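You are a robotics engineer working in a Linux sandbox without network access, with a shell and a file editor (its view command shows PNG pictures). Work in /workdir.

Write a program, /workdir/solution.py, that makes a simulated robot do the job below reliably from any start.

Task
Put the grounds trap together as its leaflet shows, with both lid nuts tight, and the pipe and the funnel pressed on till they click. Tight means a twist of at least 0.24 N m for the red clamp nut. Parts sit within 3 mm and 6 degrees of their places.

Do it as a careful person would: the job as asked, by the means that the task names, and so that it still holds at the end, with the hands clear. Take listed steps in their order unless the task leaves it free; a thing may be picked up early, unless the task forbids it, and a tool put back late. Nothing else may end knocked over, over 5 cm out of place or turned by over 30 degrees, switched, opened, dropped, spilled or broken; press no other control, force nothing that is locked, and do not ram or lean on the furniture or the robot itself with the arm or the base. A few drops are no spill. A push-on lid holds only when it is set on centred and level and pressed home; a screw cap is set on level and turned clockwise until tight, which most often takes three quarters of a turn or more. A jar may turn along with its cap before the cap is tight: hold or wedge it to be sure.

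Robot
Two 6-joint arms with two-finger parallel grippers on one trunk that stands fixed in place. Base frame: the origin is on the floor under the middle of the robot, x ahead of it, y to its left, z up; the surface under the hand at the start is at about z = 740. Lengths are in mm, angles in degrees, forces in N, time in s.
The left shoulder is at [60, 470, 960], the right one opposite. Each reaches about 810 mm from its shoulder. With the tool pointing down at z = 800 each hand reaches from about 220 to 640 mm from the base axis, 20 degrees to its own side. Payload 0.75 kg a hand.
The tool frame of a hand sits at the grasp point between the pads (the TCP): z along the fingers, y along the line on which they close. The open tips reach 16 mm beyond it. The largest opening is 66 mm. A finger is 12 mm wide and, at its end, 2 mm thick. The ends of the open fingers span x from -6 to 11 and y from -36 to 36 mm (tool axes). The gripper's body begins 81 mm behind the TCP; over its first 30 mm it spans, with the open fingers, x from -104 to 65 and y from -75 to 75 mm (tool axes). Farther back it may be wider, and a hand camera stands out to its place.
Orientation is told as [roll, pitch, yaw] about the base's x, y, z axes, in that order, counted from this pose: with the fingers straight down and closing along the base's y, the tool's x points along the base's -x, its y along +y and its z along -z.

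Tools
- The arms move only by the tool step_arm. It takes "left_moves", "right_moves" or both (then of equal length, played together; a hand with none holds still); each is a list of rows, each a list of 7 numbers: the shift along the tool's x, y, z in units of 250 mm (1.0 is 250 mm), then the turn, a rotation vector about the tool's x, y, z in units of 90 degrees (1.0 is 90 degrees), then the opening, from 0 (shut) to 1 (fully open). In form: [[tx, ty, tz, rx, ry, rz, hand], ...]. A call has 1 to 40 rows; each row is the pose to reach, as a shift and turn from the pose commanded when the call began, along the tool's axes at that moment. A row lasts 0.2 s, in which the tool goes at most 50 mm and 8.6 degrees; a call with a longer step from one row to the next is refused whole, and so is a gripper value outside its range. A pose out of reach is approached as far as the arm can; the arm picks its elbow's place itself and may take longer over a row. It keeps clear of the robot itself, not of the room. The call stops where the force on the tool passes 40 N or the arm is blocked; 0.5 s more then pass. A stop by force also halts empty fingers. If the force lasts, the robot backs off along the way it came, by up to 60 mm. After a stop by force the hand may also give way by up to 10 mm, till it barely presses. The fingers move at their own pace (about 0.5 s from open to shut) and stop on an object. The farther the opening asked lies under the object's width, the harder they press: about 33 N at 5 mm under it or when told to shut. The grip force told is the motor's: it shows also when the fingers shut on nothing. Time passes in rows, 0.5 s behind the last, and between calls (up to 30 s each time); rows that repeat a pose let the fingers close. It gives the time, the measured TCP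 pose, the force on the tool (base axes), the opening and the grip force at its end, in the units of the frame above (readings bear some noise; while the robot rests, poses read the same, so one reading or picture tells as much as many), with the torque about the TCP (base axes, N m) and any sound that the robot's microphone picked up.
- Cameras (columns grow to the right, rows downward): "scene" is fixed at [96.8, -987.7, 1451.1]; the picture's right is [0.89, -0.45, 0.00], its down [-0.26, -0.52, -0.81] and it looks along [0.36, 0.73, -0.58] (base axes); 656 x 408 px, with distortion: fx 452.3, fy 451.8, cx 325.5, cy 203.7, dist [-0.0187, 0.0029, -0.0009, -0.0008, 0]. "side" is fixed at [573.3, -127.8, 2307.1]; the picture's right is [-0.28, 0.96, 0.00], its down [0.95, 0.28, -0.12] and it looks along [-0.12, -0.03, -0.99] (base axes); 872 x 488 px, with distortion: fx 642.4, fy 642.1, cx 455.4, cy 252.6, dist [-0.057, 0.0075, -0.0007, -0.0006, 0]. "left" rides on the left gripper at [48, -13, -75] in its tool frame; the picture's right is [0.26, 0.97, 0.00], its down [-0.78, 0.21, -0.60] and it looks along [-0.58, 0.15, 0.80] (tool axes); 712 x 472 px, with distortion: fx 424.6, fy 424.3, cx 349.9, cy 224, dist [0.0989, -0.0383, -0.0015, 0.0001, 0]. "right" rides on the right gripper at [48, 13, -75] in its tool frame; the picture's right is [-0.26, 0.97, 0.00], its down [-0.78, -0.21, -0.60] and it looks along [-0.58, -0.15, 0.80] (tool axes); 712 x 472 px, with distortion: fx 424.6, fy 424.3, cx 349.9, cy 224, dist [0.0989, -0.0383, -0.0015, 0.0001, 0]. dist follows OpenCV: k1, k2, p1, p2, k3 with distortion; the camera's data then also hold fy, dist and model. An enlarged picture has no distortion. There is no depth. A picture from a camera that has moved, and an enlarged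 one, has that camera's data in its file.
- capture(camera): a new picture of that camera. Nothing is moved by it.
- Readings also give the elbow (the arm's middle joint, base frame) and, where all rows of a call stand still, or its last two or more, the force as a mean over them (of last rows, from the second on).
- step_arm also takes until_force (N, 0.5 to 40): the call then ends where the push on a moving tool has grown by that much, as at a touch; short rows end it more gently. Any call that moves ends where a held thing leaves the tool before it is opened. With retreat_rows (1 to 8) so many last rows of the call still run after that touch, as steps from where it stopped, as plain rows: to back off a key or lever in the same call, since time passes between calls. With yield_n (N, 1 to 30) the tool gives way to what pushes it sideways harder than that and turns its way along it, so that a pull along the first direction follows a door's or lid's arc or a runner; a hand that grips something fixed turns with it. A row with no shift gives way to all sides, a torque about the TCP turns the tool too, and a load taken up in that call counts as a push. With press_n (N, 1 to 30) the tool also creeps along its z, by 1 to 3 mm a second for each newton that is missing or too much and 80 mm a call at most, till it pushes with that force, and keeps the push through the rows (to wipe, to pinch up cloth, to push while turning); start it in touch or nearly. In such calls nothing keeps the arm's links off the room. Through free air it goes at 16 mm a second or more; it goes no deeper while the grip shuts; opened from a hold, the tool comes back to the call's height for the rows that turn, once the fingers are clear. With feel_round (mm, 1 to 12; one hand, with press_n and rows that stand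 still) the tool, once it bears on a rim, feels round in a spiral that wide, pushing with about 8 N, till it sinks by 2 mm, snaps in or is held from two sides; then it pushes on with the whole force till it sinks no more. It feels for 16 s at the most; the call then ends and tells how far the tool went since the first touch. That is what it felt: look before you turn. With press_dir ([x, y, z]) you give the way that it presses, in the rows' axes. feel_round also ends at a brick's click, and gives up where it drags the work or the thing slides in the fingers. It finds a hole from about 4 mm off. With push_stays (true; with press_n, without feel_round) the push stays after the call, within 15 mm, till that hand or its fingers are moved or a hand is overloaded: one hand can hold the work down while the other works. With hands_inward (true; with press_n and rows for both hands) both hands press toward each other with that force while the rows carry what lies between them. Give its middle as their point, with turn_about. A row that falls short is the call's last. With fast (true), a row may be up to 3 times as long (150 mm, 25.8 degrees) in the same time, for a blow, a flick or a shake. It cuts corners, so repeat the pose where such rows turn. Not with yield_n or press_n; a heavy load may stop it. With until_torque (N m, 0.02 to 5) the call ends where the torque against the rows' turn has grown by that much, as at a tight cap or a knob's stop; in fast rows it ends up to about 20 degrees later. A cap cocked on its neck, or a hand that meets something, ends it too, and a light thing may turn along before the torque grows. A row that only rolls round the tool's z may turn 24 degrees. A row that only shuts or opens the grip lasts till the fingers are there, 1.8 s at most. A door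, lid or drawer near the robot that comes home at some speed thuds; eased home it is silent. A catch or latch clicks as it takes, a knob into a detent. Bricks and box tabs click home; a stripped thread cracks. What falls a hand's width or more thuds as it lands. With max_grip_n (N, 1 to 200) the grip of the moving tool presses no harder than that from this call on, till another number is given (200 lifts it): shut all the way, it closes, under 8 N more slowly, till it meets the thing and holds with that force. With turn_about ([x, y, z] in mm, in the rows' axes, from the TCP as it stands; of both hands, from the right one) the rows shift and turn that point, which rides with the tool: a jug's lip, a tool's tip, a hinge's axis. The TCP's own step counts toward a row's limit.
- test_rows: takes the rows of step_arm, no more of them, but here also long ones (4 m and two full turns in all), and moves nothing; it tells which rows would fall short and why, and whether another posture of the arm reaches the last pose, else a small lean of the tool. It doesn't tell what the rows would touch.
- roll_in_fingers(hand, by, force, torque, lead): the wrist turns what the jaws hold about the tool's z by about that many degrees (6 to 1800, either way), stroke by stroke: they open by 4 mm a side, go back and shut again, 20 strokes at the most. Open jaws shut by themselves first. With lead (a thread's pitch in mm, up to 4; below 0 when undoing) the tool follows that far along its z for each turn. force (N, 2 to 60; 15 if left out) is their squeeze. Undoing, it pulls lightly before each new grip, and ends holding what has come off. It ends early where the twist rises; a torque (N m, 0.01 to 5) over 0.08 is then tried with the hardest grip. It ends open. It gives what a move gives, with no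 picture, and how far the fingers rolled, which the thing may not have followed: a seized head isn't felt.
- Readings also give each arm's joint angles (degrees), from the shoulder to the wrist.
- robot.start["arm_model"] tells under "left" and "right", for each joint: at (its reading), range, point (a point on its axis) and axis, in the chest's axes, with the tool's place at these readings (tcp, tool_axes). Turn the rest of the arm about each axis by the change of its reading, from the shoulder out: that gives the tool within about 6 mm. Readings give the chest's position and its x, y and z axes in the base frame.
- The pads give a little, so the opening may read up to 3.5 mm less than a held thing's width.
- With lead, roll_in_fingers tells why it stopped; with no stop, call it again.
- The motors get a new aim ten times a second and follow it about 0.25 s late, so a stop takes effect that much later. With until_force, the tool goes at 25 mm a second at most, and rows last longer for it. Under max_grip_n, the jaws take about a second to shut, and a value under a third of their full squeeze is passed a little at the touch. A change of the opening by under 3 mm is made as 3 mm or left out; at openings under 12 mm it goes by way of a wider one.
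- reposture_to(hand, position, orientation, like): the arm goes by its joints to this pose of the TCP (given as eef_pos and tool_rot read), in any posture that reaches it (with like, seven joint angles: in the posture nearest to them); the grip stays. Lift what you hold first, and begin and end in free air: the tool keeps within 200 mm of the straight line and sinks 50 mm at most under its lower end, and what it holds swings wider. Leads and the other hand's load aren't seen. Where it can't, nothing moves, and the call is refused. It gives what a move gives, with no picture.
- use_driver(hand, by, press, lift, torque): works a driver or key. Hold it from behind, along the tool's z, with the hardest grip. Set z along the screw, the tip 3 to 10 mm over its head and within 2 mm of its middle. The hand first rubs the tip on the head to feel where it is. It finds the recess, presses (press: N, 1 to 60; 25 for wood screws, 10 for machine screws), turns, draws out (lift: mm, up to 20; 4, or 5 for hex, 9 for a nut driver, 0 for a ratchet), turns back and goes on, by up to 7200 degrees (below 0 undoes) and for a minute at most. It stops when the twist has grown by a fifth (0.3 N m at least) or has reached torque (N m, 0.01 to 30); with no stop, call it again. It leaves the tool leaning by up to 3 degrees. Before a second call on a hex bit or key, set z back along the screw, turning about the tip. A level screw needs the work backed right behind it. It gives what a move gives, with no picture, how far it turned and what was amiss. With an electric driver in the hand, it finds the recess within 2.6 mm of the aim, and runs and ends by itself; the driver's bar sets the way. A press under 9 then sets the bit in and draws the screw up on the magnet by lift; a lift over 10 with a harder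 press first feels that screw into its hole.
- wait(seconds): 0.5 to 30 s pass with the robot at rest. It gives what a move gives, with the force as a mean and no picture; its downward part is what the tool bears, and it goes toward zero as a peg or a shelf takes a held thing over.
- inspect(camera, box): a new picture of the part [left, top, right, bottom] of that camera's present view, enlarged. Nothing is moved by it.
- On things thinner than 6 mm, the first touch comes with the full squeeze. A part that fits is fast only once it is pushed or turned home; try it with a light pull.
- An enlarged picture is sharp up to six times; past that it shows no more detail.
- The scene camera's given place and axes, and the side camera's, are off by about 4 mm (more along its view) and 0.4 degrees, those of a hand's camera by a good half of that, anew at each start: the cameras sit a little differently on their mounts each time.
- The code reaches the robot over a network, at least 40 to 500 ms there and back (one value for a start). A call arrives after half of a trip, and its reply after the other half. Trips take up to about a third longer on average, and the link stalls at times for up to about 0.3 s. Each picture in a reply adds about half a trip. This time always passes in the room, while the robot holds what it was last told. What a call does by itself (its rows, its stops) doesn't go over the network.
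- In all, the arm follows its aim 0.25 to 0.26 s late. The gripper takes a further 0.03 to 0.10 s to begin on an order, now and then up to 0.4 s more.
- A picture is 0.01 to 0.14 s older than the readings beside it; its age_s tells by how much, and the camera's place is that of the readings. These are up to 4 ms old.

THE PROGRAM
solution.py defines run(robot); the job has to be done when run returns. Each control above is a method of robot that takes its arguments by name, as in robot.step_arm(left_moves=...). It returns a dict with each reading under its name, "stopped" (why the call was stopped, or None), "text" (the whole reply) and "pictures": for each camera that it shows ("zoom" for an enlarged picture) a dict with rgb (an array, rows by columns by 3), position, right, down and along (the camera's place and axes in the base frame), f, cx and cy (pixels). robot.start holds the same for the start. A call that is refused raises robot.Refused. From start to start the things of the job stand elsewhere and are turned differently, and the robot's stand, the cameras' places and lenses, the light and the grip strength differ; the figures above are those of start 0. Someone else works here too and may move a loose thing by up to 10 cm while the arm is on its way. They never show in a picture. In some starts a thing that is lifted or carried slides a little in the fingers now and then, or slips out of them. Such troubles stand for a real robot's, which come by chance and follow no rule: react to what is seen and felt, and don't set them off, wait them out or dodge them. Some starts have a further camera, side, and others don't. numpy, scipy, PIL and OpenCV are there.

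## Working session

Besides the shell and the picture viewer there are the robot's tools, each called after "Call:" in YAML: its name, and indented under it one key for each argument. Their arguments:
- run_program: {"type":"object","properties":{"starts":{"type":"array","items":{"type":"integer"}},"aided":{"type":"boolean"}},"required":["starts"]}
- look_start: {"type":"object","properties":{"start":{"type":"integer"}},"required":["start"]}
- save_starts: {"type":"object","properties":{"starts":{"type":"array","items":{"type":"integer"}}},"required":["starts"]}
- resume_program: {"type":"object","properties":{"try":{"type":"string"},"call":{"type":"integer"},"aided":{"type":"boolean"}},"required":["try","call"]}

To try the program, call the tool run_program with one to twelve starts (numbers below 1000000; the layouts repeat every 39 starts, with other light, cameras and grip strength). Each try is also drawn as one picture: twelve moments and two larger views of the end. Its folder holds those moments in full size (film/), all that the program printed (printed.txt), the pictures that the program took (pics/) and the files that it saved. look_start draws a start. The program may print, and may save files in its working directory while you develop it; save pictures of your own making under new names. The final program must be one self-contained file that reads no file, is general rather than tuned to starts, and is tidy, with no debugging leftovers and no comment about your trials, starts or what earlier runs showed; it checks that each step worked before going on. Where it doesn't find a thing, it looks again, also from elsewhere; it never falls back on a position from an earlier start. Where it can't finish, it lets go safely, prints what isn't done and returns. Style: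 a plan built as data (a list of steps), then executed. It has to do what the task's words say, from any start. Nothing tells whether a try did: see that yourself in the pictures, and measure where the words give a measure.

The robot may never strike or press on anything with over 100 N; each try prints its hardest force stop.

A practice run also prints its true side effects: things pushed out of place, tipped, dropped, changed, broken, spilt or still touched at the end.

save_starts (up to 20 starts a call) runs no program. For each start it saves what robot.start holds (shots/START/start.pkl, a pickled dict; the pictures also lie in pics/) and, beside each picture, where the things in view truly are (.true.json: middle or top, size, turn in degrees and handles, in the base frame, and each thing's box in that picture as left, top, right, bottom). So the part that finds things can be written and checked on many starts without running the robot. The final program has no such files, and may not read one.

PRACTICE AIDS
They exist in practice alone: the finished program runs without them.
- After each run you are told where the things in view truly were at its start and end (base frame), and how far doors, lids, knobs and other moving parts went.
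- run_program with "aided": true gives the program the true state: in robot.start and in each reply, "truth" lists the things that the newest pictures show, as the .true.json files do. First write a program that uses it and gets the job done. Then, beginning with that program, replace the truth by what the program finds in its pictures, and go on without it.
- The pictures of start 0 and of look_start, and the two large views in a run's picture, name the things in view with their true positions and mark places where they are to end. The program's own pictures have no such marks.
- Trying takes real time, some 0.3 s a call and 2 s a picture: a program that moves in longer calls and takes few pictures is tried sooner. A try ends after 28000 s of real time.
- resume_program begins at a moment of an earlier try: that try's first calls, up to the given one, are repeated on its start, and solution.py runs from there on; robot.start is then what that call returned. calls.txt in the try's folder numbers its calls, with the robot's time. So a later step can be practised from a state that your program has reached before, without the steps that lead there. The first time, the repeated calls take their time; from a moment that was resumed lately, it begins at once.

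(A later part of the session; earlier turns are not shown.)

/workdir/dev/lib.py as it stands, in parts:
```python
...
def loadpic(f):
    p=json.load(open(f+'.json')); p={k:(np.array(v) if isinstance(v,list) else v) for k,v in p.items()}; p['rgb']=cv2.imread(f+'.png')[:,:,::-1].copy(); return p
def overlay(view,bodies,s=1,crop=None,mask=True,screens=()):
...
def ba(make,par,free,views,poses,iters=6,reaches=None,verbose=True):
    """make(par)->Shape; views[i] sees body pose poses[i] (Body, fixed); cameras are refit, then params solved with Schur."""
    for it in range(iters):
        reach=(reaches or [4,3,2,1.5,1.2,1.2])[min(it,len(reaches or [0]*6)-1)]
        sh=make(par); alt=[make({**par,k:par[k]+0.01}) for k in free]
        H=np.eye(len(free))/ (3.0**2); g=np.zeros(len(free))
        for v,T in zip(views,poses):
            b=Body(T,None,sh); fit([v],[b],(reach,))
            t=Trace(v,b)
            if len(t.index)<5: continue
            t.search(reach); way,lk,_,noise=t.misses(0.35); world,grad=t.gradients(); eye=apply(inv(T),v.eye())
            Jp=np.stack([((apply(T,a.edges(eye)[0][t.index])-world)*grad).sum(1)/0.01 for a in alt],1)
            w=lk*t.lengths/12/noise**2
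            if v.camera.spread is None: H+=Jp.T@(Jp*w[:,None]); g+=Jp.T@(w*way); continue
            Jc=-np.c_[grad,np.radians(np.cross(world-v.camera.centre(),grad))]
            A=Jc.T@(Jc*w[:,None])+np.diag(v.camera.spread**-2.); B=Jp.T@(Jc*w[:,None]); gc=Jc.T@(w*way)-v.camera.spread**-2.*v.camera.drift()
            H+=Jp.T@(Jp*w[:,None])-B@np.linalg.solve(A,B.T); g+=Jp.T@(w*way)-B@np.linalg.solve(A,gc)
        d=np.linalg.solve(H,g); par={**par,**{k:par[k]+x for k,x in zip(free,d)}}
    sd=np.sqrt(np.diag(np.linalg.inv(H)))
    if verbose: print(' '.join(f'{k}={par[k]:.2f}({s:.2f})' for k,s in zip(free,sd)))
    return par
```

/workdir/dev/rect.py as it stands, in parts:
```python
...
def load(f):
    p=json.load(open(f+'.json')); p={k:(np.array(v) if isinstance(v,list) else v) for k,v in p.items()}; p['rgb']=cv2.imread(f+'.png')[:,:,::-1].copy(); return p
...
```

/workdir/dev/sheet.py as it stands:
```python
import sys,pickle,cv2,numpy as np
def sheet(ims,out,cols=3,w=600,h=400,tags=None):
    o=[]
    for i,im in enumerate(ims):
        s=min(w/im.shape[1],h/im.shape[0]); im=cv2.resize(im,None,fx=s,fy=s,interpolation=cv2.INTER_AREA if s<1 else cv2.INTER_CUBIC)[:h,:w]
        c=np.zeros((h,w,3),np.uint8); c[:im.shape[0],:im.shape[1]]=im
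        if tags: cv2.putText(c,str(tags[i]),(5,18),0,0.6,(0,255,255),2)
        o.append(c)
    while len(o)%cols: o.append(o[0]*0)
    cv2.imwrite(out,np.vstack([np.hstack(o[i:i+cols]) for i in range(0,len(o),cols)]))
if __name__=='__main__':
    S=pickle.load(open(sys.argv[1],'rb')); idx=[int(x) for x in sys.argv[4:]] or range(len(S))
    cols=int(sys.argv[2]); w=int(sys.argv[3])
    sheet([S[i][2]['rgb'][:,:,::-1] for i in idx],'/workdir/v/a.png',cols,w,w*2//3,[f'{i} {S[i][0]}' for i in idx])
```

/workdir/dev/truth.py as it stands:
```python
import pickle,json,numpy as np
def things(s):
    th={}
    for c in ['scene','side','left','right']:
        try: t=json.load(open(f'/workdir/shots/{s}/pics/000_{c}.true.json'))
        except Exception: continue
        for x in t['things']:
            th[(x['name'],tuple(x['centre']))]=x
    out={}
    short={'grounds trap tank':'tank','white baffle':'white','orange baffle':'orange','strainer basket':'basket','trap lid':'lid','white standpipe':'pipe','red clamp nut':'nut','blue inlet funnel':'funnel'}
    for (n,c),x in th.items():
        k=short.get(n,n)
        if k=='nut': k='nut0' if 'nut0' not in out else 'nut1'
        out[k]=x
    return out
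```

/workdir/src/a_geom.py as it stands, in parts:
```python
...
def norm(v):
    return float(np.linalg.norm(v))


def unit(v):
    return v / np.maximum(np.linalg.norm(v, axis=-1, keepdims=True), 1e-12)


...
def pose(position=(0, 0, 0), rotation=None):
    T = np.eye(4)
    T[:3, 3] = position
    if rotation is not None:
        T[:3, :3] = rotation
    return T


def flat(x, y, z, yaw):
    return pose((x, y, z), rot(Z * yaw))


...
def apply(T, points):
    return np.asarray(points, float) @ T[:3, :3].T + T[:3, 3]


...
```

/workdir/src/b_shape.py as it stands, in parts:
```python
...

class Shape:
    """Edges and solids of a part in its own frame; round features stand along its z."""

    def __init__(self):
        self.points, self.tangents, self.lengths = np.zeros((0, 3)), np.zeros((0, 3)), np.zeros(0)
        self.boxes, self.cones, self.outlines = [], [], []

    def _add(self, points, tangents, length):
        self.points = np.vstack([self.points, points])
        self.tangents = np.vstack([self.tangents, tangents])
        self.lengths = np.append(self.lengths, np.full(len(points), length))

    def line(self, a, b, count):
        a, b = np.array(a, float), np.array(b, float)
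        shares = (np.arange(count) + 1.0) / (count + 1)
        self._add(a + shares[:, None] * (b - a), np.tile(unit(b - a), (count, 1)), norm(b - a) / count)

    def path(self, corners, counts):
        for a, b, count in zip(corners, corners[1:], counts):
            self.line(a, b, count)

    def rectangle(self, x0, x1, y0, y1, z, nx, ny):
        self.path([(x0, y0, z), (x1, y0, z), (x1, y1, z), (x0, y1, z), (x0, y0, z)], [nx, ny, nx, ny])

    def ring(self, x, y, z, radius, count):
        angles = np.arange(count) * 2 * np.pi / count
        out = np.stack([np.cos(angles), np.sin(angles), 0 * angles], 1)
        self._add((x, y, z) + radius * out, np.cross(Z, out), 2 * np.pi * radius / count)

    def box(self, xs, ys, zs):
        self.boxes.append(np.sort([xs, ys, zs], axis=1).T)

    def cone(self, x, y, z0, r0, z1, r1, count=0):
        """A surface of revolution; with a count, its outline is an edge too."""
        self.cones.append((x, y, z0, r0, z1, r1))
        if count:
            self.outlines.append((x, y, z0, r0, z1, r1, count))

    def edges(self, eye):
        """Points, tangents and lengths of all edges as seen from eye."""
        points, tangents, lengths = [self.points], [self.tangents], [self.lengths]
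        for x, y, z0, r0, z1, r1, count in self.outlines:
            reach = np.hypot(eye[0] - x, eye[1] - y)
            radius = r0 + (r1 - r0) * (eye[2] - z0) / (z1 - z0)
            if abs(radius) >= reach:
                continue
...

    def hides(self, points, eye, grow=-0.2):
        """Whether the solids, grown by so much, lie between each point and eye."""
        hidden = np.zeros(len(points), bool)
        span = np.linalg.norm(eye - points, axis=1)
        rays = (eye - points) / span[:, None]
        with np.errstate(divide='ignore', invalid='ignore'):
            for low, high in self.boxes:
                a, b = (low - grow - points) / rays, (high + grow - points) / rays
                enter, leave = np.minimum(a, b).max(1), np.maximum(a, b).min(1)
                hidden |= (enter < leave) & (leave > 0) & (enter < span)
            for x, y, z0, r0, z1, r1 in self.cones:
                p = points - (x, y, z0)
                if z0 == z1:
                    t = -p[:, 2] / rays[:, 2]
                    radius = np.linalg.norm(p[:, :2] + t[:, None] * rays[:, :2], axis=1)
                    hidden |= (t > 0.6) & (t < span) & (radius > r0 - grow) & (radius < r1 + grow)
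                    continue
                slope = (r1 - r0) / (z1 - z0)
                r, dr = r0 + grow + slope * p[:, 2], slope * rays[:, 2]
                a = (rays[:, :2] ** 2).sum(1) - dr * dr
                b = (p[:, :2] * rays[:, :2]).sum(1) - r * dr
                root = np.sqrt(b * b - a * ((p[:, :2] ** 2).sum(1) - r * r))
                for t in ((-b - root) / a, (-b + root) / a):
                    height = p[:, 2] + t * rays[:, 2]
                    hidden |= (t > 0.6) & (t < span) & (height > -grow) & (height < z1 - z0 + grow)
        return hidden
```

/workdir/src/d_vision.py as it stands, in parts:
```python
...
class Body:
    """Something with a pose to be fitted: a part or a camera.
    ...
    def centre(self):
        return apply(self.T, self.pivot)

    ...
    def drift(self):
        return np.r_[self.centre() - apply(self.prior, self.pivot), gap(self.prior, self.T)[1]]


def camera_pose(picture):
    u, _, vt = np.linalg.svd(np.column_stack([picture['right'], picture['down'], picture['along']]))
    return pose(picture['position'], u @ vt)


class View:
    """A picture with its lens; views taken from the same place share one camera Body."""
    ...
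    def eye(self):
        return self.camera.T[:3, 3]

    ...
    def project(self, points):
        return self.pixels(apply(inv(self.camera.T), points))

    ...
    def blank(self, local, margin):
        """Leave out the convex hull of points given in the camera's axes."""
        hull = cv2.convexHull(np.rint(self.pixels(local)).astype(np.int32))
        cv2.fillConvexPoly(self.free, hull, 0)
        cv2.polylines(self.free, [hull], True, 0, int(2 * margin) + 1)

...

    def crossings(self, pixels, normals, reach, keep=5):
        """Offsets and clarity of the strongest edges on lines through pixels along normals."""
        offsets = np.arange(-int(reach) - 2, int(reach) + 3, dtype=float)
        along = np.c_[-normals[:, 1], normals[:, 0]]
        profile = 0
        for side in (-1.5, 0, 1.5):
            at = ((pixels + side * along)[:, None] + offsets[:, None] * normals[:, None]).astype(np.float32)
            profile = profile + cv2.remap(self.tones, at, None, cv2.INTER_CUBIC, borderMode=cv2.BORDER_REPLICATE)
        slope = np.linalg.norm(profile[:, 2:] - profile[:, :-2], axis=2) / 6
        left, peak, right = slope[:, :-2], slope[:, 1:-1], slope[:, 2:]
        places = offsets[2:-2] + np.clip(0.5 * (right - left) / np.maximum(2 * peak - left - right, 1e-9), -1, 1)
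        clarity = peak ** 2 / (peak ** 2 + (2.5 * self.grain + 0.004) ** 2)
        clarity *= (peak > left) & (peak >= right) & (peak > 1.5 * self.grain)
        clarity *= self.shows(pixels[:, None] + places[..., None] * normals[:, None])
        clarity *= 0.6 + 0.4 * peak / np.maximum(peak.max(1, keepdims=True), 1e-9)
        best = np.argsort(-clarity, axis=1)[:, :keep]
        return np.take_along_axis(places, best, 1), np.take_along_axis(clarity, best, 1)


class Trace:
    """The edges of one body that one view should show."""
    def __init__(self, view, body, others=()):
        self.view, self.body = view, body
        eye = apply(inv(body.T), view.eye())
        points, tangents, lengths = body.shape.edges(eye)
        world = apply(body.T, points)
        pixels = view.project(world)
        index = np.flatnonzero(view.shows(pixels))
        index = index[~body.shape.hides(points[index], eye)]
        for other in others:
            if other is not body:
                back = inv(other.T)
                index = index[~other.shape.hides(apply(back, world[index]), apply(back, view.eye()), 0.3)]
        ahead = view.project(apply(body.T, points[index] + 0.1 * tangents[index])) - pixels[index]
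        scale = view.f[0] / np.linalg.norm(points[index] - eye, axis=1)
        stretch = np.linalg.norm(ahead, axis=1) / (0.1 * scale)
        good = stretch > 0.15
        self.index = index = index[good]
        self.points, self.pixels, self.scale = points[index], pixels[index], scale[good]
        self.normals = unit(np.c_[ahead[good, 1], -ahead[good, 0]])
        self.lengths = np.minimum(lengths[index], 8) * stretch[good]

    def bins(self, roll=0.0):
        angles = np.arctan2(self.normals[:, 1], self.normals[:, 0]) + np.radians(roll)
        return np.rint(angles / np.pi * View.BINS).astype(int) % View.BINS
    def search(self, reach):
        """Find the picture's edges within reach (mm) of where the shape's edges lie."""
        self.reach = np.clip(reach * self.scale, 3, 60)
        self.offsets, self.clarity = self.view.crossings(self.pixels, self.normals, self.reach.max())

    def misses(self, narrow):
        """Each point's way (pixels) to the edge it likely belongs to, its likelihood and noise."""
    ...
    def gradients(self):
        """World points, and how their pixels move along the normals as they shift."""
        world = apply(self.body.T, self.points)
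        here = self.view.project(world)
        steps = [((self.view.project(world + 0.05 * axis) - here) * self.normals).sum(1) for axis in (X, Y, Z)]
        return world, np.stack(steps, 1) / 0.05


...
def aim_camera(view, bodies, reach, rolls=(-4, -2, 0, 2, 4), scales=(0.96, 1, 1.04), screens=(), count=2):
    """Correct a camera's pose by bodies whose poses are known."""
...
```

View /workdir/v/a.png

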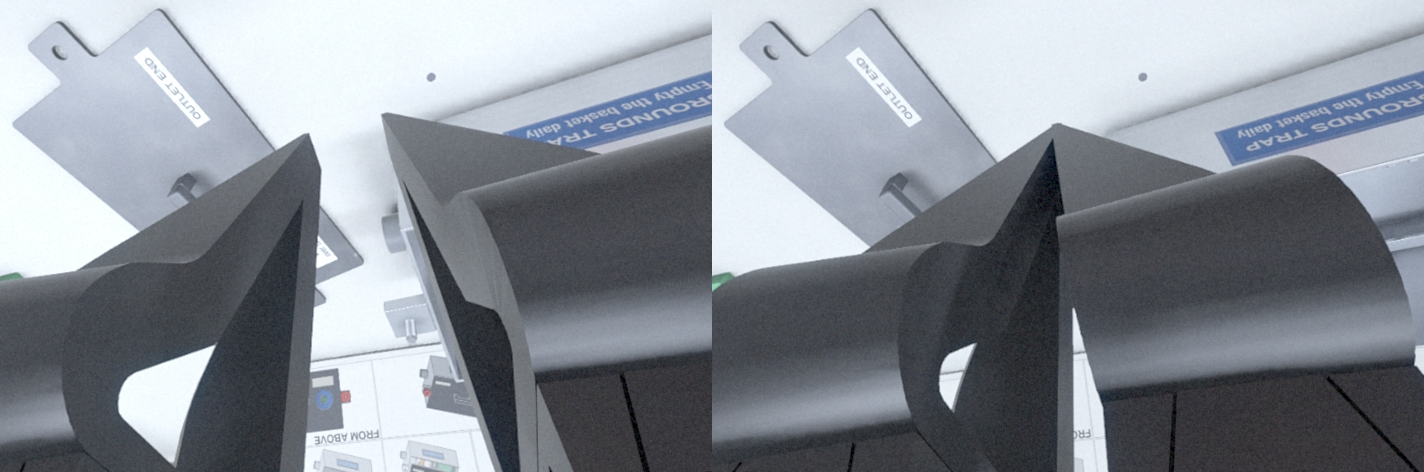

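```bash
cd /workdir/dev && cat > fit_finger.py <<'E'
from lib import *
np.set_printoptions(precision=1,suppress=True,linewidth=170)
def make(p,opening):
    s=Shape()
    for side in (-1,1):
        y=side*(opening/2+p['y0'])
        s.path([(p['xa']-p['ka'],y,p['zt']-55),(p['xa'],y,p['zt']),(p['xb'],y,p['zt'])],[20,6])
        s.line((p['xc'],y+side*p['t0'],p['zt']),(p['xc']+p['kc'],y+side*p['t1'],p['zt']-45),16)
    return s
par=dict(y0=0,xa=0,xb=9.5,ka=9,zt=15.5,xc=9.,t0=2.5,kc=10.5,t1=18)
V=[]
for s in range(6):
    S=pickle.load(open(f'../runs/008_start{s}/shots.pkl','rb'))
    for h in (0,1):
        ps=[S[i+h][2] for i in (0,2,4)]
        cam=Body(inv(pose(*ps[0]['tool']))@camera_pose(ps[0]),[2,2,2,.25,.25,.25])
        V.append((cam,[(View(p,cam),p['open']) for p in ps]))
free=list(par)
for it,reach in enumerate([5,4,3,2,1,1,.7,.7]):
    H=np.eye(len(free))/9; g=np.zeros(len(free))
    for cam,vs in V:
        fit([vs[0][0]],[Body(np.eye(4),None,make(par,vs[0][1]))],(reach,))
        A=np.diag(cam.spread**-2.); B=0; gc=-cam.spread**-2.*cam.drift()
        for v,o in vs:
            b=Body(np.eye(4),None,make(par,o)); t=Trace(v,b); t.search(reach); way,lk,_,noise=t.misses(0.3); world,grad=t.gradients()
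            Jp=np.stack([((make({**par,k:par[k]+.01},o).points[t.index]-world)*grad).sum(1)/0.01 for k in free],1)
            w=lk*t.lengths/12/noise**2*4
            Jc=-np.c_[grad,np.radians(np.cross(world-cam.centre(),grad))]
            A=A+Jc.T@(Jc*w[:,None]); B=B+Jp.T@(Jc*w[:,None]); gc=gc+Jc.T@(w*way); H+=Jp.T@(Jp*w[:,None]); g+=Jp.T@(w*way)
        H-=B@np.linalg.solve(A,B.T); g-=B@np.linalg.solve(A,gc)
    d=np.linalg.solve(H,g)
    if it>1: par={k:par[k]+x for k,x in zip(free,d)}
print({k:round(float(v),2) for k,v in par.items()},np.sqrt(np.diag(np.linalg.inv(H))))
for cam,vs in V: print(cam.drift(),round(cam.match,2))
cam,vs=V[1]; cam2,vs2=V[4]
sheet([overlay(v,[Body(np.eye(4),None,make(par,o))]) for v,o in (vs[0],vs2[2])],'../v/a.png',2,712,472)
E
python3 fit_finger.py
```

```text
{'y0': 0.9, 'xa': -2.63, 'xb': 9.51, 'ka': 6.58, 'zt': 17.67, 'xc': 8.45, 't0': 0.44, 'kc': 9.72, 't1': 17.67} [0.  0.6 3.  0.1 0.6 0.6 0.3 0.1 0.2]
[-0.7 -1.3 -0.9  0.3 -0.1  0. ] 0.72
[-0.1 -0.8 -0.7 -0.3  0.   0. ] 0.79
[ 1.2  1.1  1.2  0.3  0.1 -0.1] 0.79
[-1.7 -1.6  1.8 -0.2 -0.   0.1] 0.74
[-1.1  1.1  0.3  0.3 -0.  -0. ] 0.75
[ 0.9  0.5 -1.  -0.4 -0.   0.2] 0.72
[-0.7  2.1  4.4  0.3  0.  -0.2] 0.8
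[ 3.6  1.1 -1.4 -0.2  0.1 -0. ] 0.71
[ 0.8  1.2  0.8  0.3  0.  -0.2] 0.75
[-1.6 -0.9  0.2 -0.3 -0.1  0. ] 0.76
[-4.8  0.5  2.   0.3 -0.1  0. ] 0.76
[ 2.3  1.  -2.2 -0.4  0.2  0.1] 0.73
```

View /workdir/v/a.png

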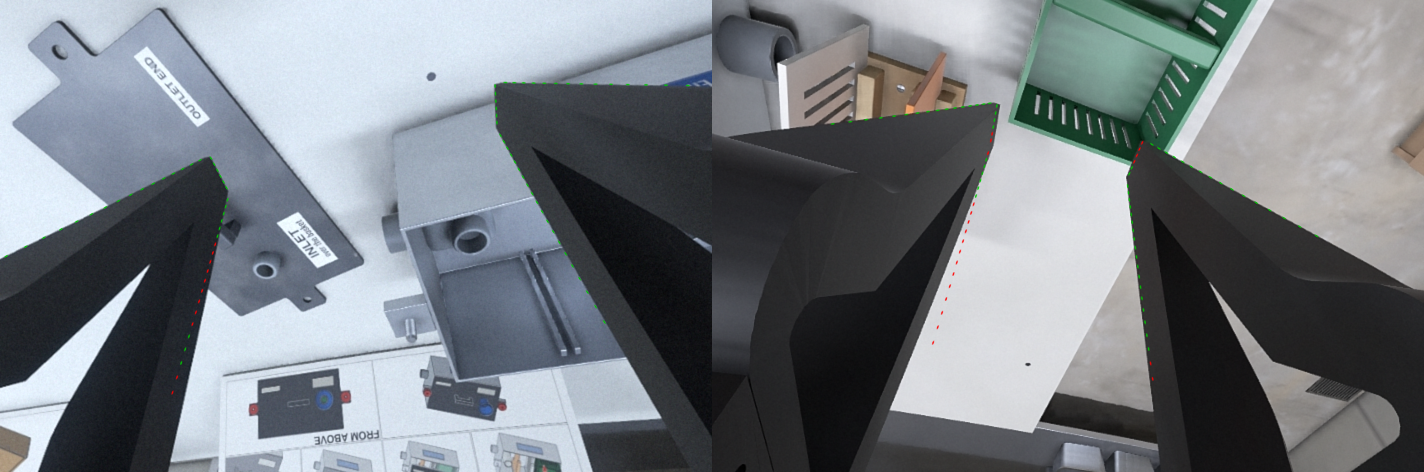

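```bash
cd /workdir/dev && sed -i "s/(p\['xa'\]-p\['ka'\],y,p/(p['xa']-p['ka'],y+side*p['ya'],p/; s/par=dict(y0=0,xa=0,xb=9.5,ka=9,/par=dict(ya=3.,y0=0,xa=-1.5,xb=9.5,ka=13,/" fit_finger.py && sed -i "s/\[5,4,3,2,1,1,.7,.7\]/[5,4,3,3,2,2,1.5,1,1,.7,.7,.7,.7]/" fit_finger.py && python3 fit_finger.py
```

```text
{'ya': 5.5, 'y0': -0.0, 'xa': -0.68, 'xb': 9.47, 'ka': 19.88, 'zt': 15.03, 'xc': 9.04, 't0': 2.39, 'kc': 9.05, 't1': 21.8} [0.1 0.  0.6 3.  0.2 0.6 0.6 0.3 0.1 0.3]
[-0.5 -1.8 -1.5 -0.  -0.1  0. ] 0.97
[-0.  -0.5 -1.   0.   0.  -0. ] 0.99
[ 1.4  0.7  0.9 -0.   0.  -0.1] 0.99
[-1.5 -1.3  1.6  0.2 -0.   0. ] 0.95
[-0.9  0.7 -0.1 -0.  -0.  -0. ] 0.99
[ 1.   1.1 -1.5 -0.1 -0.   0.3] 0.98
[-0.6  1.8  4.1  0.1  0.  -0.1] 0.98
[ 4.1  1.7 -2.3  0.1 -0.  -0. ] 0.98
[ 1.1  0.9  0.4  0.  -0.  -0.2] 0.98
[-1.5 -0.5 -0.2  0.  -0.1  0. ] 0.98
[-4.8  0.1  1.7 -0.1 -0.   0.1] 0.98
[ 2.5  1.5 -2.5 -0.   0.1  0.1] 0.98
```

```bash
cd /workdir/src && cat > e_fingers.py <<'E'


def finger_shape(opening):
    """The outline of both fingers in the tool's axes."""
    shape = Shape()
    for side in (-1, 1):
        y = side * opening / 2
        shape.path([(-20.6, y + side * 5.5, -40), (-0.7, y, 15), (9.5, y, 15)], [20, 6])
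        shape.line((9.0, y + side * 2.4, 15), (18.1, y + side * 21.8, -30), 16)
    return shape


def blank_fingers(view, mount, opening):
    """Leave the fingers out of a hand camera's view; mount is the camera's pose on the tool."""
    blade = [(-0.7, 0, 15), (9.5, 0, 15), (9, 2.4, 15), (-26, 7, -55), (22.1, 30.4, -50), (30, 0, -52), (-26, 30, -55)]
    root = [(x, y, z) for x, z in ((34, -55), (30, -49), (-26, -55), (-26, -72), (30, -66)) for y in (1, 15, 30, 45)]
    margin = view.f[0] / 130
    for side, corners in itertools.product((-1, 1), (blade, root)):
        points = (np.array(corners, float) + Y * opening / 2) * (1, side, 1)
        points = (points[:, None] + points[None]).reshape(-1, 3) / 2
        local = apply(inv(mount), points)
        view.blank(local[local[:, 2] > 2], margin)
E
cd ../dev && cat > fit_tank.py <<'E'
from lib import *
np.set_printoptions(precision=1,suppress=True,linewidth=170)
def make(p):
    s=Shape(); L,W,H,t=p['L'],p['W'],p['H'],p['t']; l,w=L-t,W-t
    s.rectangle(-L,L,-W,W,H,36,22); s.rectangle(-l,l,-w,w,H,36,22); s.rectangle(-L,L,-W,W,0,20,12); s.rectangle(-l,l,-w,w,p['fl'],14,8)
    s.box((-L,L),(-W,W),(0,p['fl']))
    for a in (-1,1):
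        s.box((a*l,a*L),(-W,W),(0,H)); s.box((-L,L),(a*w,a*W),(0,H))
        for b in (-1,1): s.line((a*L,b*W,0),(a*L,b*W,H),12)
        e,lw,lz,lb=p['le'],p['lw'],p['lz'],p['lb']
        s.box((a*L,a*e),(-lw,lw),(lb,lz))
        for z in (lz,lb): s.path([(a*L,-lw,z),(a*e,-lw,z),(a*e,lw,z),(a*L,lw,z)],[6,6,6])
        s.cone(a*p['sx'],0,lz,p['sr'],p['sz'],p['sr'],4); s.ring(a*p['sx'],0,p['sz'],p['sr']-.3,10)
        for x in (p['x1'],p['x2']):
            for b in (-1,1):
                x0,x1=x+b*p['g'],x+b*(p['g']+p['rt']); y=a*p['ry']; z=p['rz']
                s.box((x0,x1),(y,a*w),(0,z)); s.path([(x0,a*w,z),(x0,y,z),(x1,y,z),(x1,a*w,z)],[3,2,3])
                for xx in (x0,x1): s.line((xx,y,5),(xx,y,z),10)
        s.box((-l,p['dx']),(a*p['dy'],a*w),(p['dz']-3,p['dz'])); s.path([(-l,a*p['dy'],p['dz']),(p['dx'],a*p['dy'],p['dz']),(p['dx'],a*w,p['dz'])],[12,2]); s.line((-l,a*w,p['dz']),(p['dx'],a*w,p['dz']),8)
    s.ring(p['px'],0,p['pz'],p['pr'],16); s.ring(p['px'],0,p['pz'],p['pi'],14); s.cone(p['px'],0,p['bz'],p['pR'],p['pz']-1,p['pR'],4); s.ring(p['px'],0,p['bz'],p['pR'],12)
    s.box((p['px']-22,l),(-20,20),(0,p['bz']))
    s.cone(0,0,0,0,0.001,0)
    return s
par=dict(L=140,W=85,H=128,t=2.5,fl=3,le=171,lw=15.5,lz=128,lb=120,sx=157,sr=4,sz=146,x1=-15,x2=50,g=3,rt=4,ry=75,rz=122,dx=-25,dy=71,dz=40,px=100,pz=50,pr=14,pi=11.5,pR=14.5,bz=32)
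def handview(p,o=66):
    cam=Body(camera_pose(p),[10,10,10,4,4,4]); v=View(p,cam); return v
MOUNT={s:pose((48,13*s,-75),np.array([[-.2562*s,-.776,-.5765],[.9667,-.2055*s,-.153*s],[0,-.5965,.8026]])) for s in (1,-1)}
def views():
    V=[]
    S=pickle.load(open('../runs/005_start0/shots.pkl','rb')); S6=pickle.load(open('../runs/006_start0/shots.pkl','rb'))
    for tag,c,p in [S[i] for i in (0,1,2,3,4,5,14)]+[S6[6]]:
        v=handview(p); blank_fingers(v,MOUNT[1 if c=='right' else -1],66); V.append(v)
    for f in ('007_zoom','008_zoom'):
        p=loadpic('../runs/003_start0/pics/'+f); V.append(View(p,Body(camera_pose(p),[4,4,4,.4,.4,.4])))
    return V
T=flat(491,-190,740,-86)
if __name__=='__main__':
    import time
    V=views(); b=Body(T,None,make(par))
    for v in V:
        t=time.time(); aim_camera(v,[b],45); print(v.camera.drift(),round(v.camera.match,2),int(v.camera.seen),round(time.time()-t,1))
    sheet([overlay(V[i],[b]) for i in (1,2,3,4)],'../v/a.png',2,800,530)
    pickle.dump([v.camera.T for v in V],open('/tmp/cams.pkl','wb'))
E
python3 fit_tank.py
```

```text
[-2.8  5.7  2.1 -2.  -1.8 -1.9] 0.54 3512 0.4
[-4.   7.4 -5.4 -2.2 -2.4 -2.1] 0.64 2919 0.3
[-2.9  6.9 -2.5 -2.7 -2.  -1.3] 0.64 3169 0.3
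[-2.1  5.1  1.6 -2.1 -1.6 -0.8] 0.53 3239 0.3
[-2.8  2.  -2.5 -1.  -2.3 -1.4] 0.57 1734 0.2
[-3.7 11.4 -0.2 -0.1 -1.7  0. ] 0.71 1497 0.2
[ 5.6 10.7 -2.9 -3.4 -0.1 -4.7] 0.59 2225 0.2
[-2.3  7.3  0.4 -1.7 -2.1 -0.8] 0.62 1834 0.2
[ 0.7 -1.   8.3  0.1  0.  -0.1] 0.68 3060 0.3
[-8.8 -1.8 11.7  0.2 -0.1 -0. ] 0.65 2824 0.2
```

View /workdir/v/a.png

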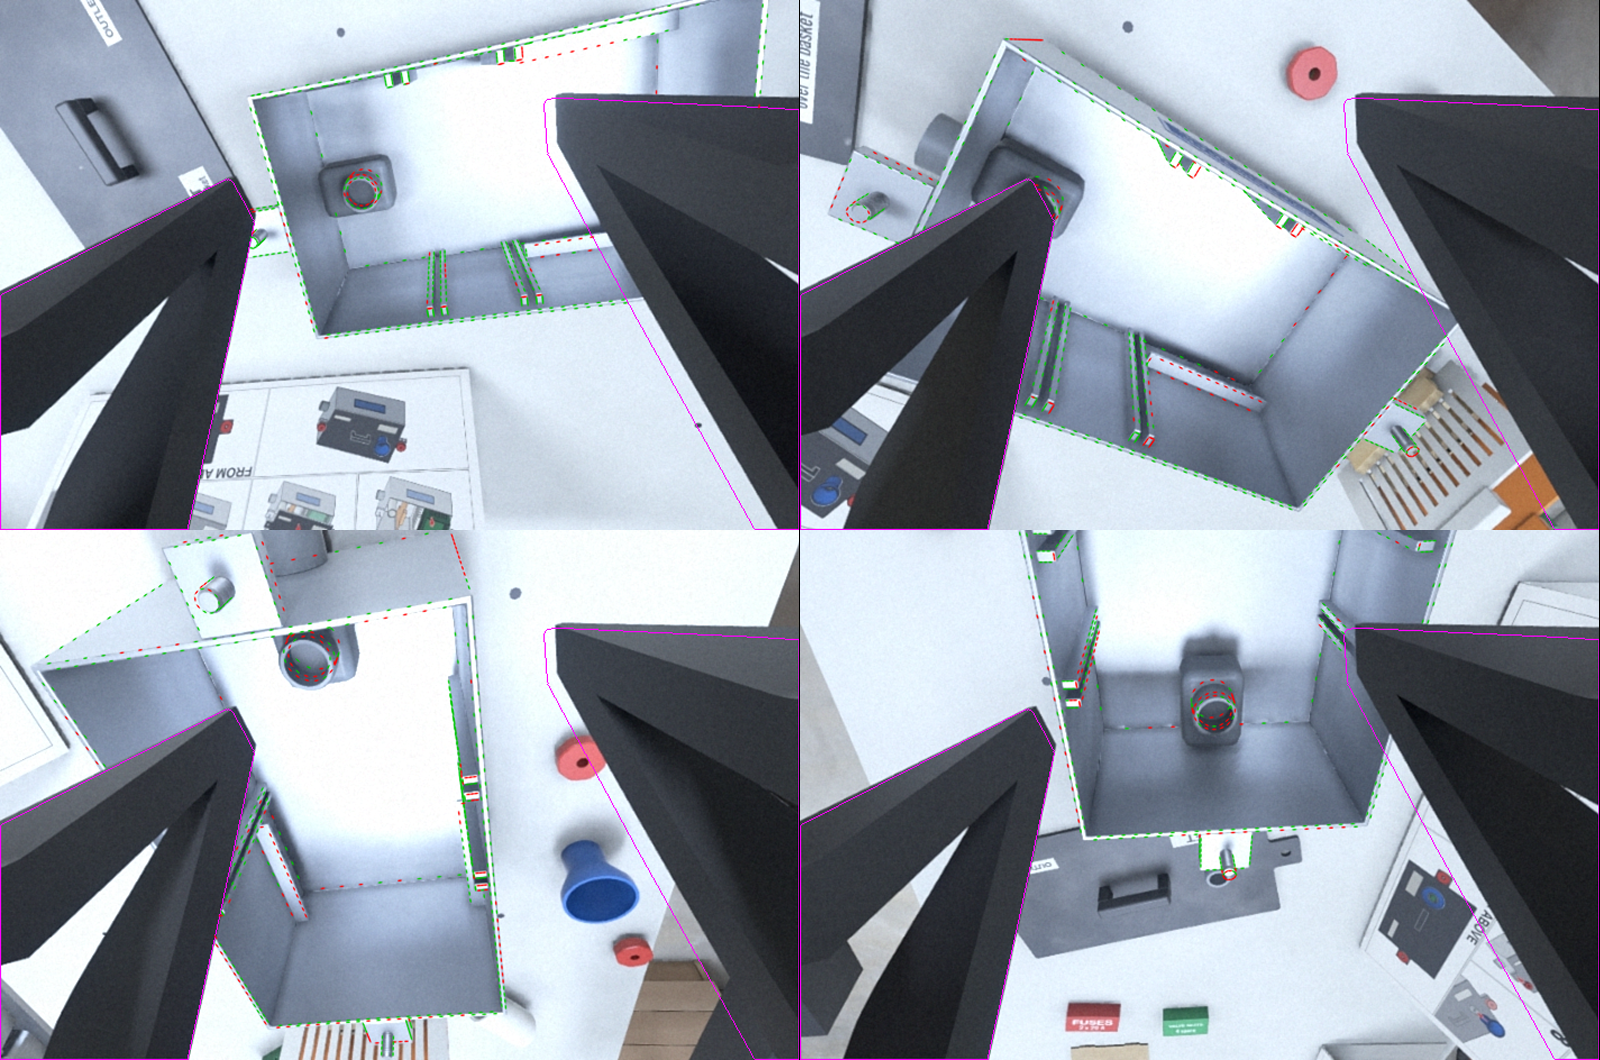

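```bash
cd /workdir/dev && cat > /tmp/t.py <<'E'
import sys; sys.path.insert(0,'/workdir/dev')
from fit_tank import *
V=views()
for v,Tc in zip(V,pickle.load(open('/tmp/cams.pkl','rb'))): v.camera.T=Tc
par.update(pz=60,bz=42,dz=34,lz=130,H=130,rz=124,lb=120)
free=[k for k in par if k not in ('le',)]
par=ba(make,par,free,V,[T]*len(V),14,[4,4,3,3,2.5,2,2,1.5,1.5,1.2,1.2,1,1,1])
b=Body(T,None,make(par))
for v in V: print(v.camera.drift(),round(v.camera.match,2))
sheet([overlay(V[3],[b],2,(100,0,500,270)),overlay(V[2],[b],2,(0,100,400,370)),overlay(V[9],[b],1.2),overlay(V[8],[b])],'../v/a.png',2,800,500)
E
python3 /tmp/t.py
```

```text
L=138.51(0.10) W=83.29(0.06) H=125.05(0.24) t=0.06(0.03) fl=2.60(3.00) lw=15.34(0.05) lz=126.70(0.26) lb=117.07(0.31) sx=155.26(0.14) sr=3.67(0.06) sz=143.18(0.30) x1=-14.94(0.07) x2=49.63(0.07) g=2.72(0.04) rt=4.10(0.06) ry=73.82(0.07) rz=118.75(0.26) dx=-24.40(0.24) dy=70.41(0.09) dz=35.22(0.34) px=98.92(0.11) pz=57.92(0.31) pr=12.93(0.08) pi=12.10(0.08) pR=14.33(0.10) bz=36.89(0.47)
[-0.8  6.4 -3.4 -1.8 -1.7 -1.8] 0.76
[-4.6  8.6 -6.2 -2.4 -2.4 -2.2] 0.78
[-1.4  6.4 -7.1 -2.3 -2.  -1.2] 0.83
[-0.9  6.8 -2.7 -2.  -1.6 -0.7] 0.72
[-3.8  3.6 -5.  -1.4 -2.5 -1.3] 0.77
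[ 0.6  9.2 -4.1 -0.1 -1.6  0.5] 0.74
[ 7.6  3.2 -3.  -3.1  0.1 -4.9] 0.64
[-1.1  6.9 -3.4 -1.4 -2.1 -0.7] 0.82
[ 1.2  3.2  7.6 -0.1  0.1 -0.2] 0.85
[-2.8  3.4 -0.5  0.4 -0.2  0.2] 0.79
```

View /workdir/v/a.png

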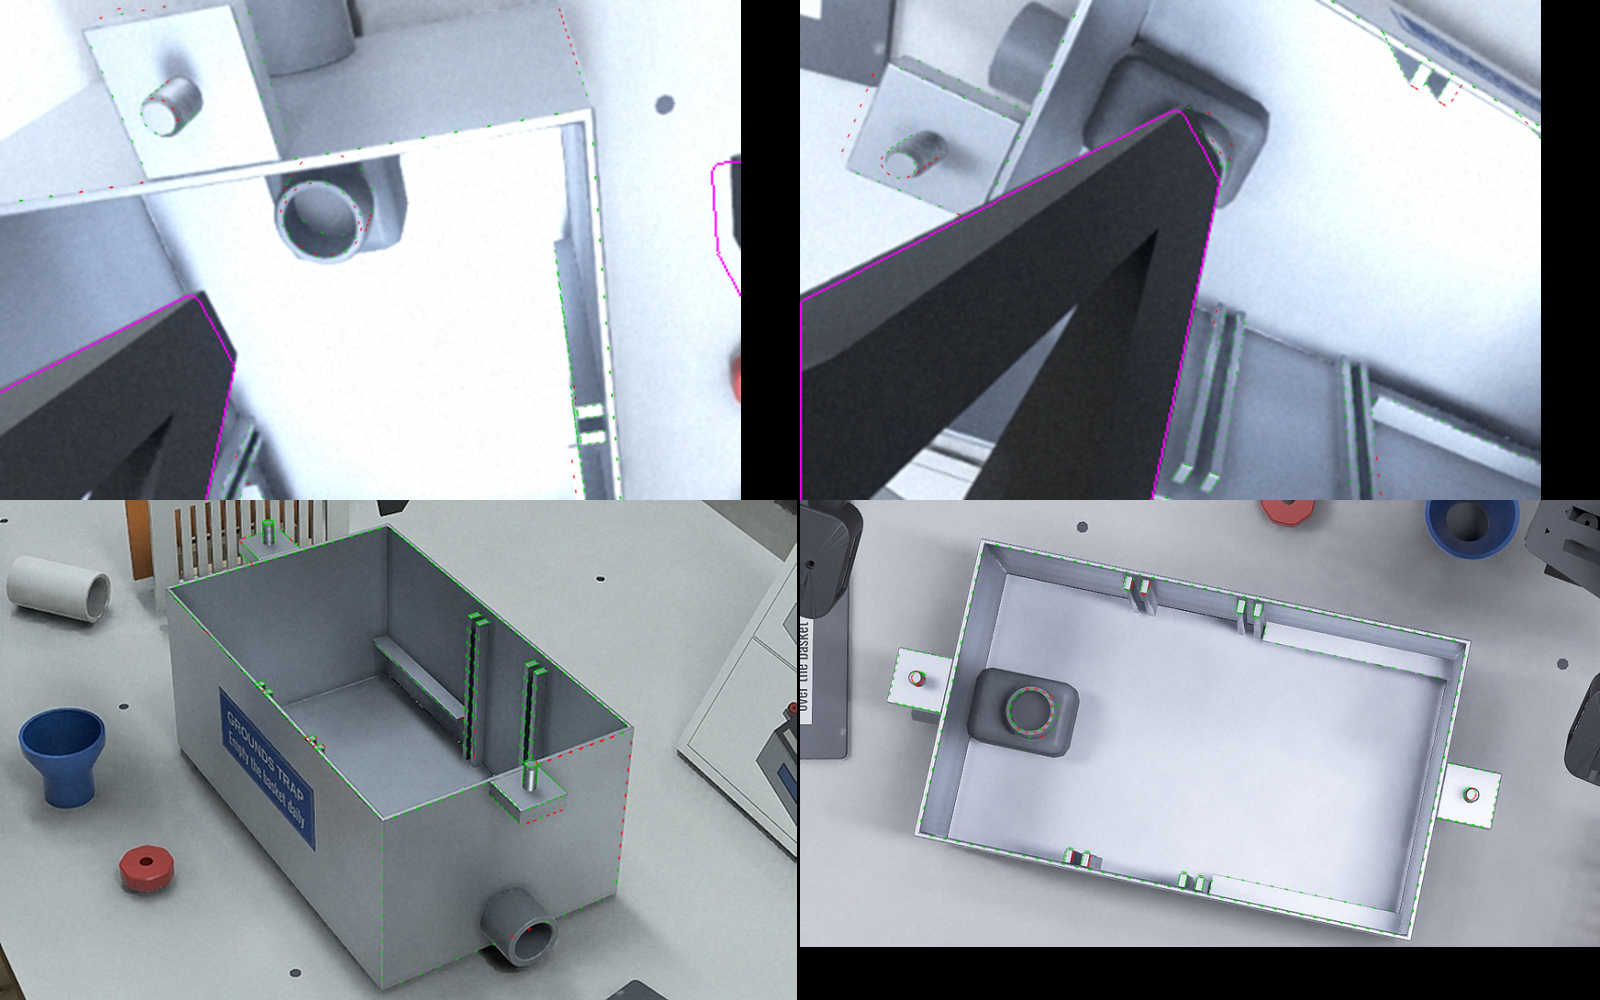

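```bash
cd /workdir/src && python3 - <<'E'
s=open('b_shape.py').read()
a=s.index('class Shape:'); b=s.index('    def box(')
s=s[:a]+'''class Shape:
    """Edges and solids of a part in its own frame; round features stand along its z.

    An edge may have an inward direction: crossing it that way, the picture should change by tone
    (lighter, redder, yellower).
    """

    def __init__(self, tone=(0, 0, 0)):
        self.tone = np.array(tone, float)
        self.marks = np.zeros((0, 10))
        self.boxes, self.cones, self.outlines = [], [], []

    @staticmethod
    def _line(a, b, count, inward):
        shares = (np.arange(count)[:, None] + 1.0) / (count + 1)
        rest = np.r_[unit(b - a), inward, norm(b - a) / count]
        return np.c_[a + shares * (b - a), np.tile(rest, (count, 1))]

    def line(self, a, b, count, inward=(0, 0, 0)):
        self.marks = np.vstack([self.marks, self._line(np.array(a, float), np.array(b, float), count, inward)])

    def path(self, corners, counts, side=0):
        """Edges from corner to corner; inward is toward (side 1) or away from (-1) their middle."""
        corners = np.array(corners, float)
        middle = (corners.min(0) + corners.max(0)) / 2
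        for a, b, count in zip(corners, corners[1:], counts):
            self.line(a, b, count, side * unit(middle - (a + b) / 2))

    def rectangle(self, x0, x1, y0, y1, z, nx, ny, side=0):
        self.path([(x0, y0, z), (x1, y0, z), (x1, y1, z), (x0, y1, z), (x0, y0, z)], [nx, ny, nx, ny], side)

    def ring(self, x, y, z, radius, count, side=0):
        angles = np.arange(count) * 2 * np.pi / count
        out = np.stack([np.cos(angles), np.sin(angles), 0 * angles], 1)
        lengths = np.full(count, 2 * np.pi * radius / count)
        self.marks = np.vstack([self.marks, np.c_[(x, y, z) + radius * out, np.cross(Z, out), -side * out, lengths]])

'''+s[b:]
a=s.index('    def cone('); b=s.index('    def hides(')
s=s[:a]+'''    def cone(self, x, y, z0, r0, z1, r1, count=0, side=0):
        """A surface of revolution; with a count, its outline is an edge too."""
        self.cones.append((x, y, z0, r0, z1, r1))
        if count:
            self.outlines.append((x, y, z0, r0, z1, r1, count, side))

    def edges(self, eye):
        """Rows of point, tangent, inward direction and length for all edges as seen from eye."""
        marks = [self.marks]
        for x, y, z0, r0, z1, r1, count, side in self.outlines:
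            reach = np.hypot(eye[0] - x, eye[1] - y)
            radius = r0 + (r1 - r0) * (eye[2] - z0) / (z1 - z0)
            for way in (-1, 1) if abs(radius) < reach else ():
                angle = np.arctan2(eye[1] - y, eye[0] - x) + way * np.arccos(radius / reach)
                out = np.array([np.cos(angle), np.sin(angle), 0])
                marks.append(self._line((x, y, z0) + r0 * out, (x, y, z1) + r1 * out, count, -side * out))
        return np.vstack(marks)

'''+s[b:]
open('b_shape.py','w').write(s)
s=open('d_vision.py').read()
s=s.replace('''    def crossings(self, pixels, normals, reach, keep=5):
        """Offsets and clarity of the strongest edges on lines through pixels along normals."""''','''    def crossings(self, pixels, normals, tones, reach, keep=5):
        """Offsets and clarity of the strongest edges on lines through pixels along normals.

        An edge counts less where the picture changes against the expected tone.
        """''')
s=s.replace('''        slope = np.linalg.norm(profile[:, 2:] - profile[:, :-2], axis=2) / 6
''','''        change = (profile[:, 2:] - profile[:, :-2]) / 6
        slope = np.linalg.norm(change, axis=2)
''')
s=s.replace('''        clarity *= 0.6 + 0.4''','''        clarity *= np.where((change[:, 1:-1] * tones[:, None]).sum(2) < 0, 0.25, 1)
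        clarity *= 0.6 + 0.4''')
s=s.replace('''        points, tangents, lengths = body.shape.edges(eye)
''','''        marks = body.shape.edges(eye)
        points, tangents, inward, lengths = marks[:, :3], marks[:, 3:6], marks[:, 6:9], marks[:, 9]
''')
s=s.replace('''        self.lengths = np.minimum(lengths[index], 8) * stretch[good]
''','''        self.lengths = np.minimum(lengths[index], 8) * stretch[good]
        across = view.project(apply(body.T, self.points + 0.1 * inward[index])) - self.pixels
        self.tones = np.sign(((across * self.normals).sum(1)).round(6))[:, None] * body.shape.tone
''')
s=s.replace("self.view.crossings(self.pixels, self.normals, self.reach.max())","self.view.crossings(self.pixels, self.normals, self.tones, self.reach.max())")
open('d_vision.py','w').write(s)
s=open('e_fingers.py').read()
s=s.replace("shape = Shape()","shape = Shape((-1, 0, 0))").replace("""        shape.path([(-20.6, y + side * 5.5, -40), (-0.7, y, 15), (9.5, y, 15)], [20, 6])
        shape.line((9.0, y + side * 2.4, 15), (18.1, y + side * 21.8, -30), 16)""","""        shape.line((-20.6, y + side * 5.5, -40), (-0.7, y, 15), 20, side * Y)
        shape.line((-0.7, y, 15), (9.5, y, 15), 6, -Z)
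        shape.line((9.0, y + side * 2.4, 15), (18.1, y + side * 21.8, -30), 16, -Z)""")
open('e_fingers.py','w').write(s)
s=open('../dev/lib.py').read().replace("a.edges(eye)[0][t.index]","a.edges(eye)[t.index,:3]"); open('../dev/lib.py','w').write(s)
s=open('../dev/fit_tank.py').read()
s=s.replace("s=Shape();","s=Shape((1,0,0));").replace("H,36,22); s.rectangle(-l,l,-w,w,H,36,22)","H,36,22,1); s.rectangle(-l,l,-w,w,H,36,22,-1)")
s=s.replace("(a*L,lw,z)],[6,6,6])","(a*L,lw,z)],[6,6,6],int(z==lz))").replace("p['sr']-.3,10)","p['sr']-.3,10,1)").replace("[3,2,3])","[3,2,3],1)").replace("[12,2])","[12,2],0)")
s=s.replace("p['pr'],16)","p['pr'],16,1)").replace("p['pi'],14)","p['pi'],14,-1)")
open('../dev/fit_tank.py','w').write(s)
E
cd ../dev; cat > /tmp/t.py <<'E'
import sys; sys.path.insert(0,'/workdir/dev')
from fit_tank import *
V=views()
for v,Tc in zip(V,pickle.load(open('/tmp/cams.pkl','rb'))): v.camera.T=Tc
par.update(pz=58,bz=37,dz=35,lz=127,H=127,rz=120,lb=117,t=3,sx=156,sz=145,ry=74,pr=14,pi=11.5,le=170.5)
free=[k for k in par if k not in ('L','t','pi')]
par=ba(make,par,free,V,[T]*len(V),10,[3,3,2.5,2,2,1.5,1.5,1.2,1.2,1,1,1])
par=ba(make,par,free+['t','pi'],V,[T]*len(V),5,[1]*6)
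b=Body(T,None,make(par))
for v in V: print(v.camera.drift(),round(v.camera.match,2))
pickle.dump([v.camera.T for v in V],open('/tmp/cams.pkl','wb'))
E
python3 /tmp/t.py
```

```text
W=85.07(0.03) H=126.60(0.21) fl=3.95(0.25) le=170.70(0.09) lw=15.37(0.05) lz=126.55(0.23) lb=116.48(0.30) sx=156.14(0.11) sr=3.59(0.06) sz=143.20(0.28) x1=-15.08(0.07) x2=49.97(0.06) g=2.75(0.04) rt=4.10(0.06) ry=74.49(0.05) rz=118.44(0.24) dx=-24.32(0.22) dy=70.17(0.07) dz=35.73(0.27) px=99.11(0.08) pz=58.90(0.30) pr=14.18(0.08) pR=14.32(0.10) bz=35.67(0.46)
W=84.74(0.03) H=126.96(0.21) fl=3.62(0.25) le=171.22(0.09) lw=15.41(0.05) lz=127.17(0.23) lb=117.06(0.30) sx=156.57(0.11) sr=3.59(0.06) sz=143.77(0.28) x1=-15.00(0.07) x2=50.13(0.06) g=2.76(0.04) rt=4.12(0.06) ry=74.64(0.05) rz=119.03(0.24) dx=-24.34(0.22) dy=70.33(0.07) dz=36.12(0.27) px=99.38(0.08) pz=59.45(0.30) pr=14.20(0.08) pR=14.25(0.10) bz=36.14(0.46) t=1.97(0.03) pi=11.77(0.08)
[-3.1  5.2 -0.  -2.  -1.9 -1.8] 0.63
[-3.7  7.9 -5.8 -2.3 -2.3 -2.3] 0.69
[-2.6  5.6 -4.1 -2.5 -2.  -1.2] 0.7
[-2.2  4.9 -0.1 -2.  -1.7 -0.8] 0.66
[-3.2  3.3 -3.2 -1.3 -2.4 -1.4] 0.67
[-3.1  8.5 -2.   0.2 -1.8  0.4] 0.65
[ 5.2  8.6 -3.9 -3.3 -0.2 -4.7] 0.49
[-2.7  6.2 -1.5 -1.5 -2.3 -0.7] 0.7
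[-3.2  3.   6.8 -0.1 -0.1 -0.2] 0.72
[-7.4 -1.5  7.7  0.2 -0.2  0.1] 0.72
```

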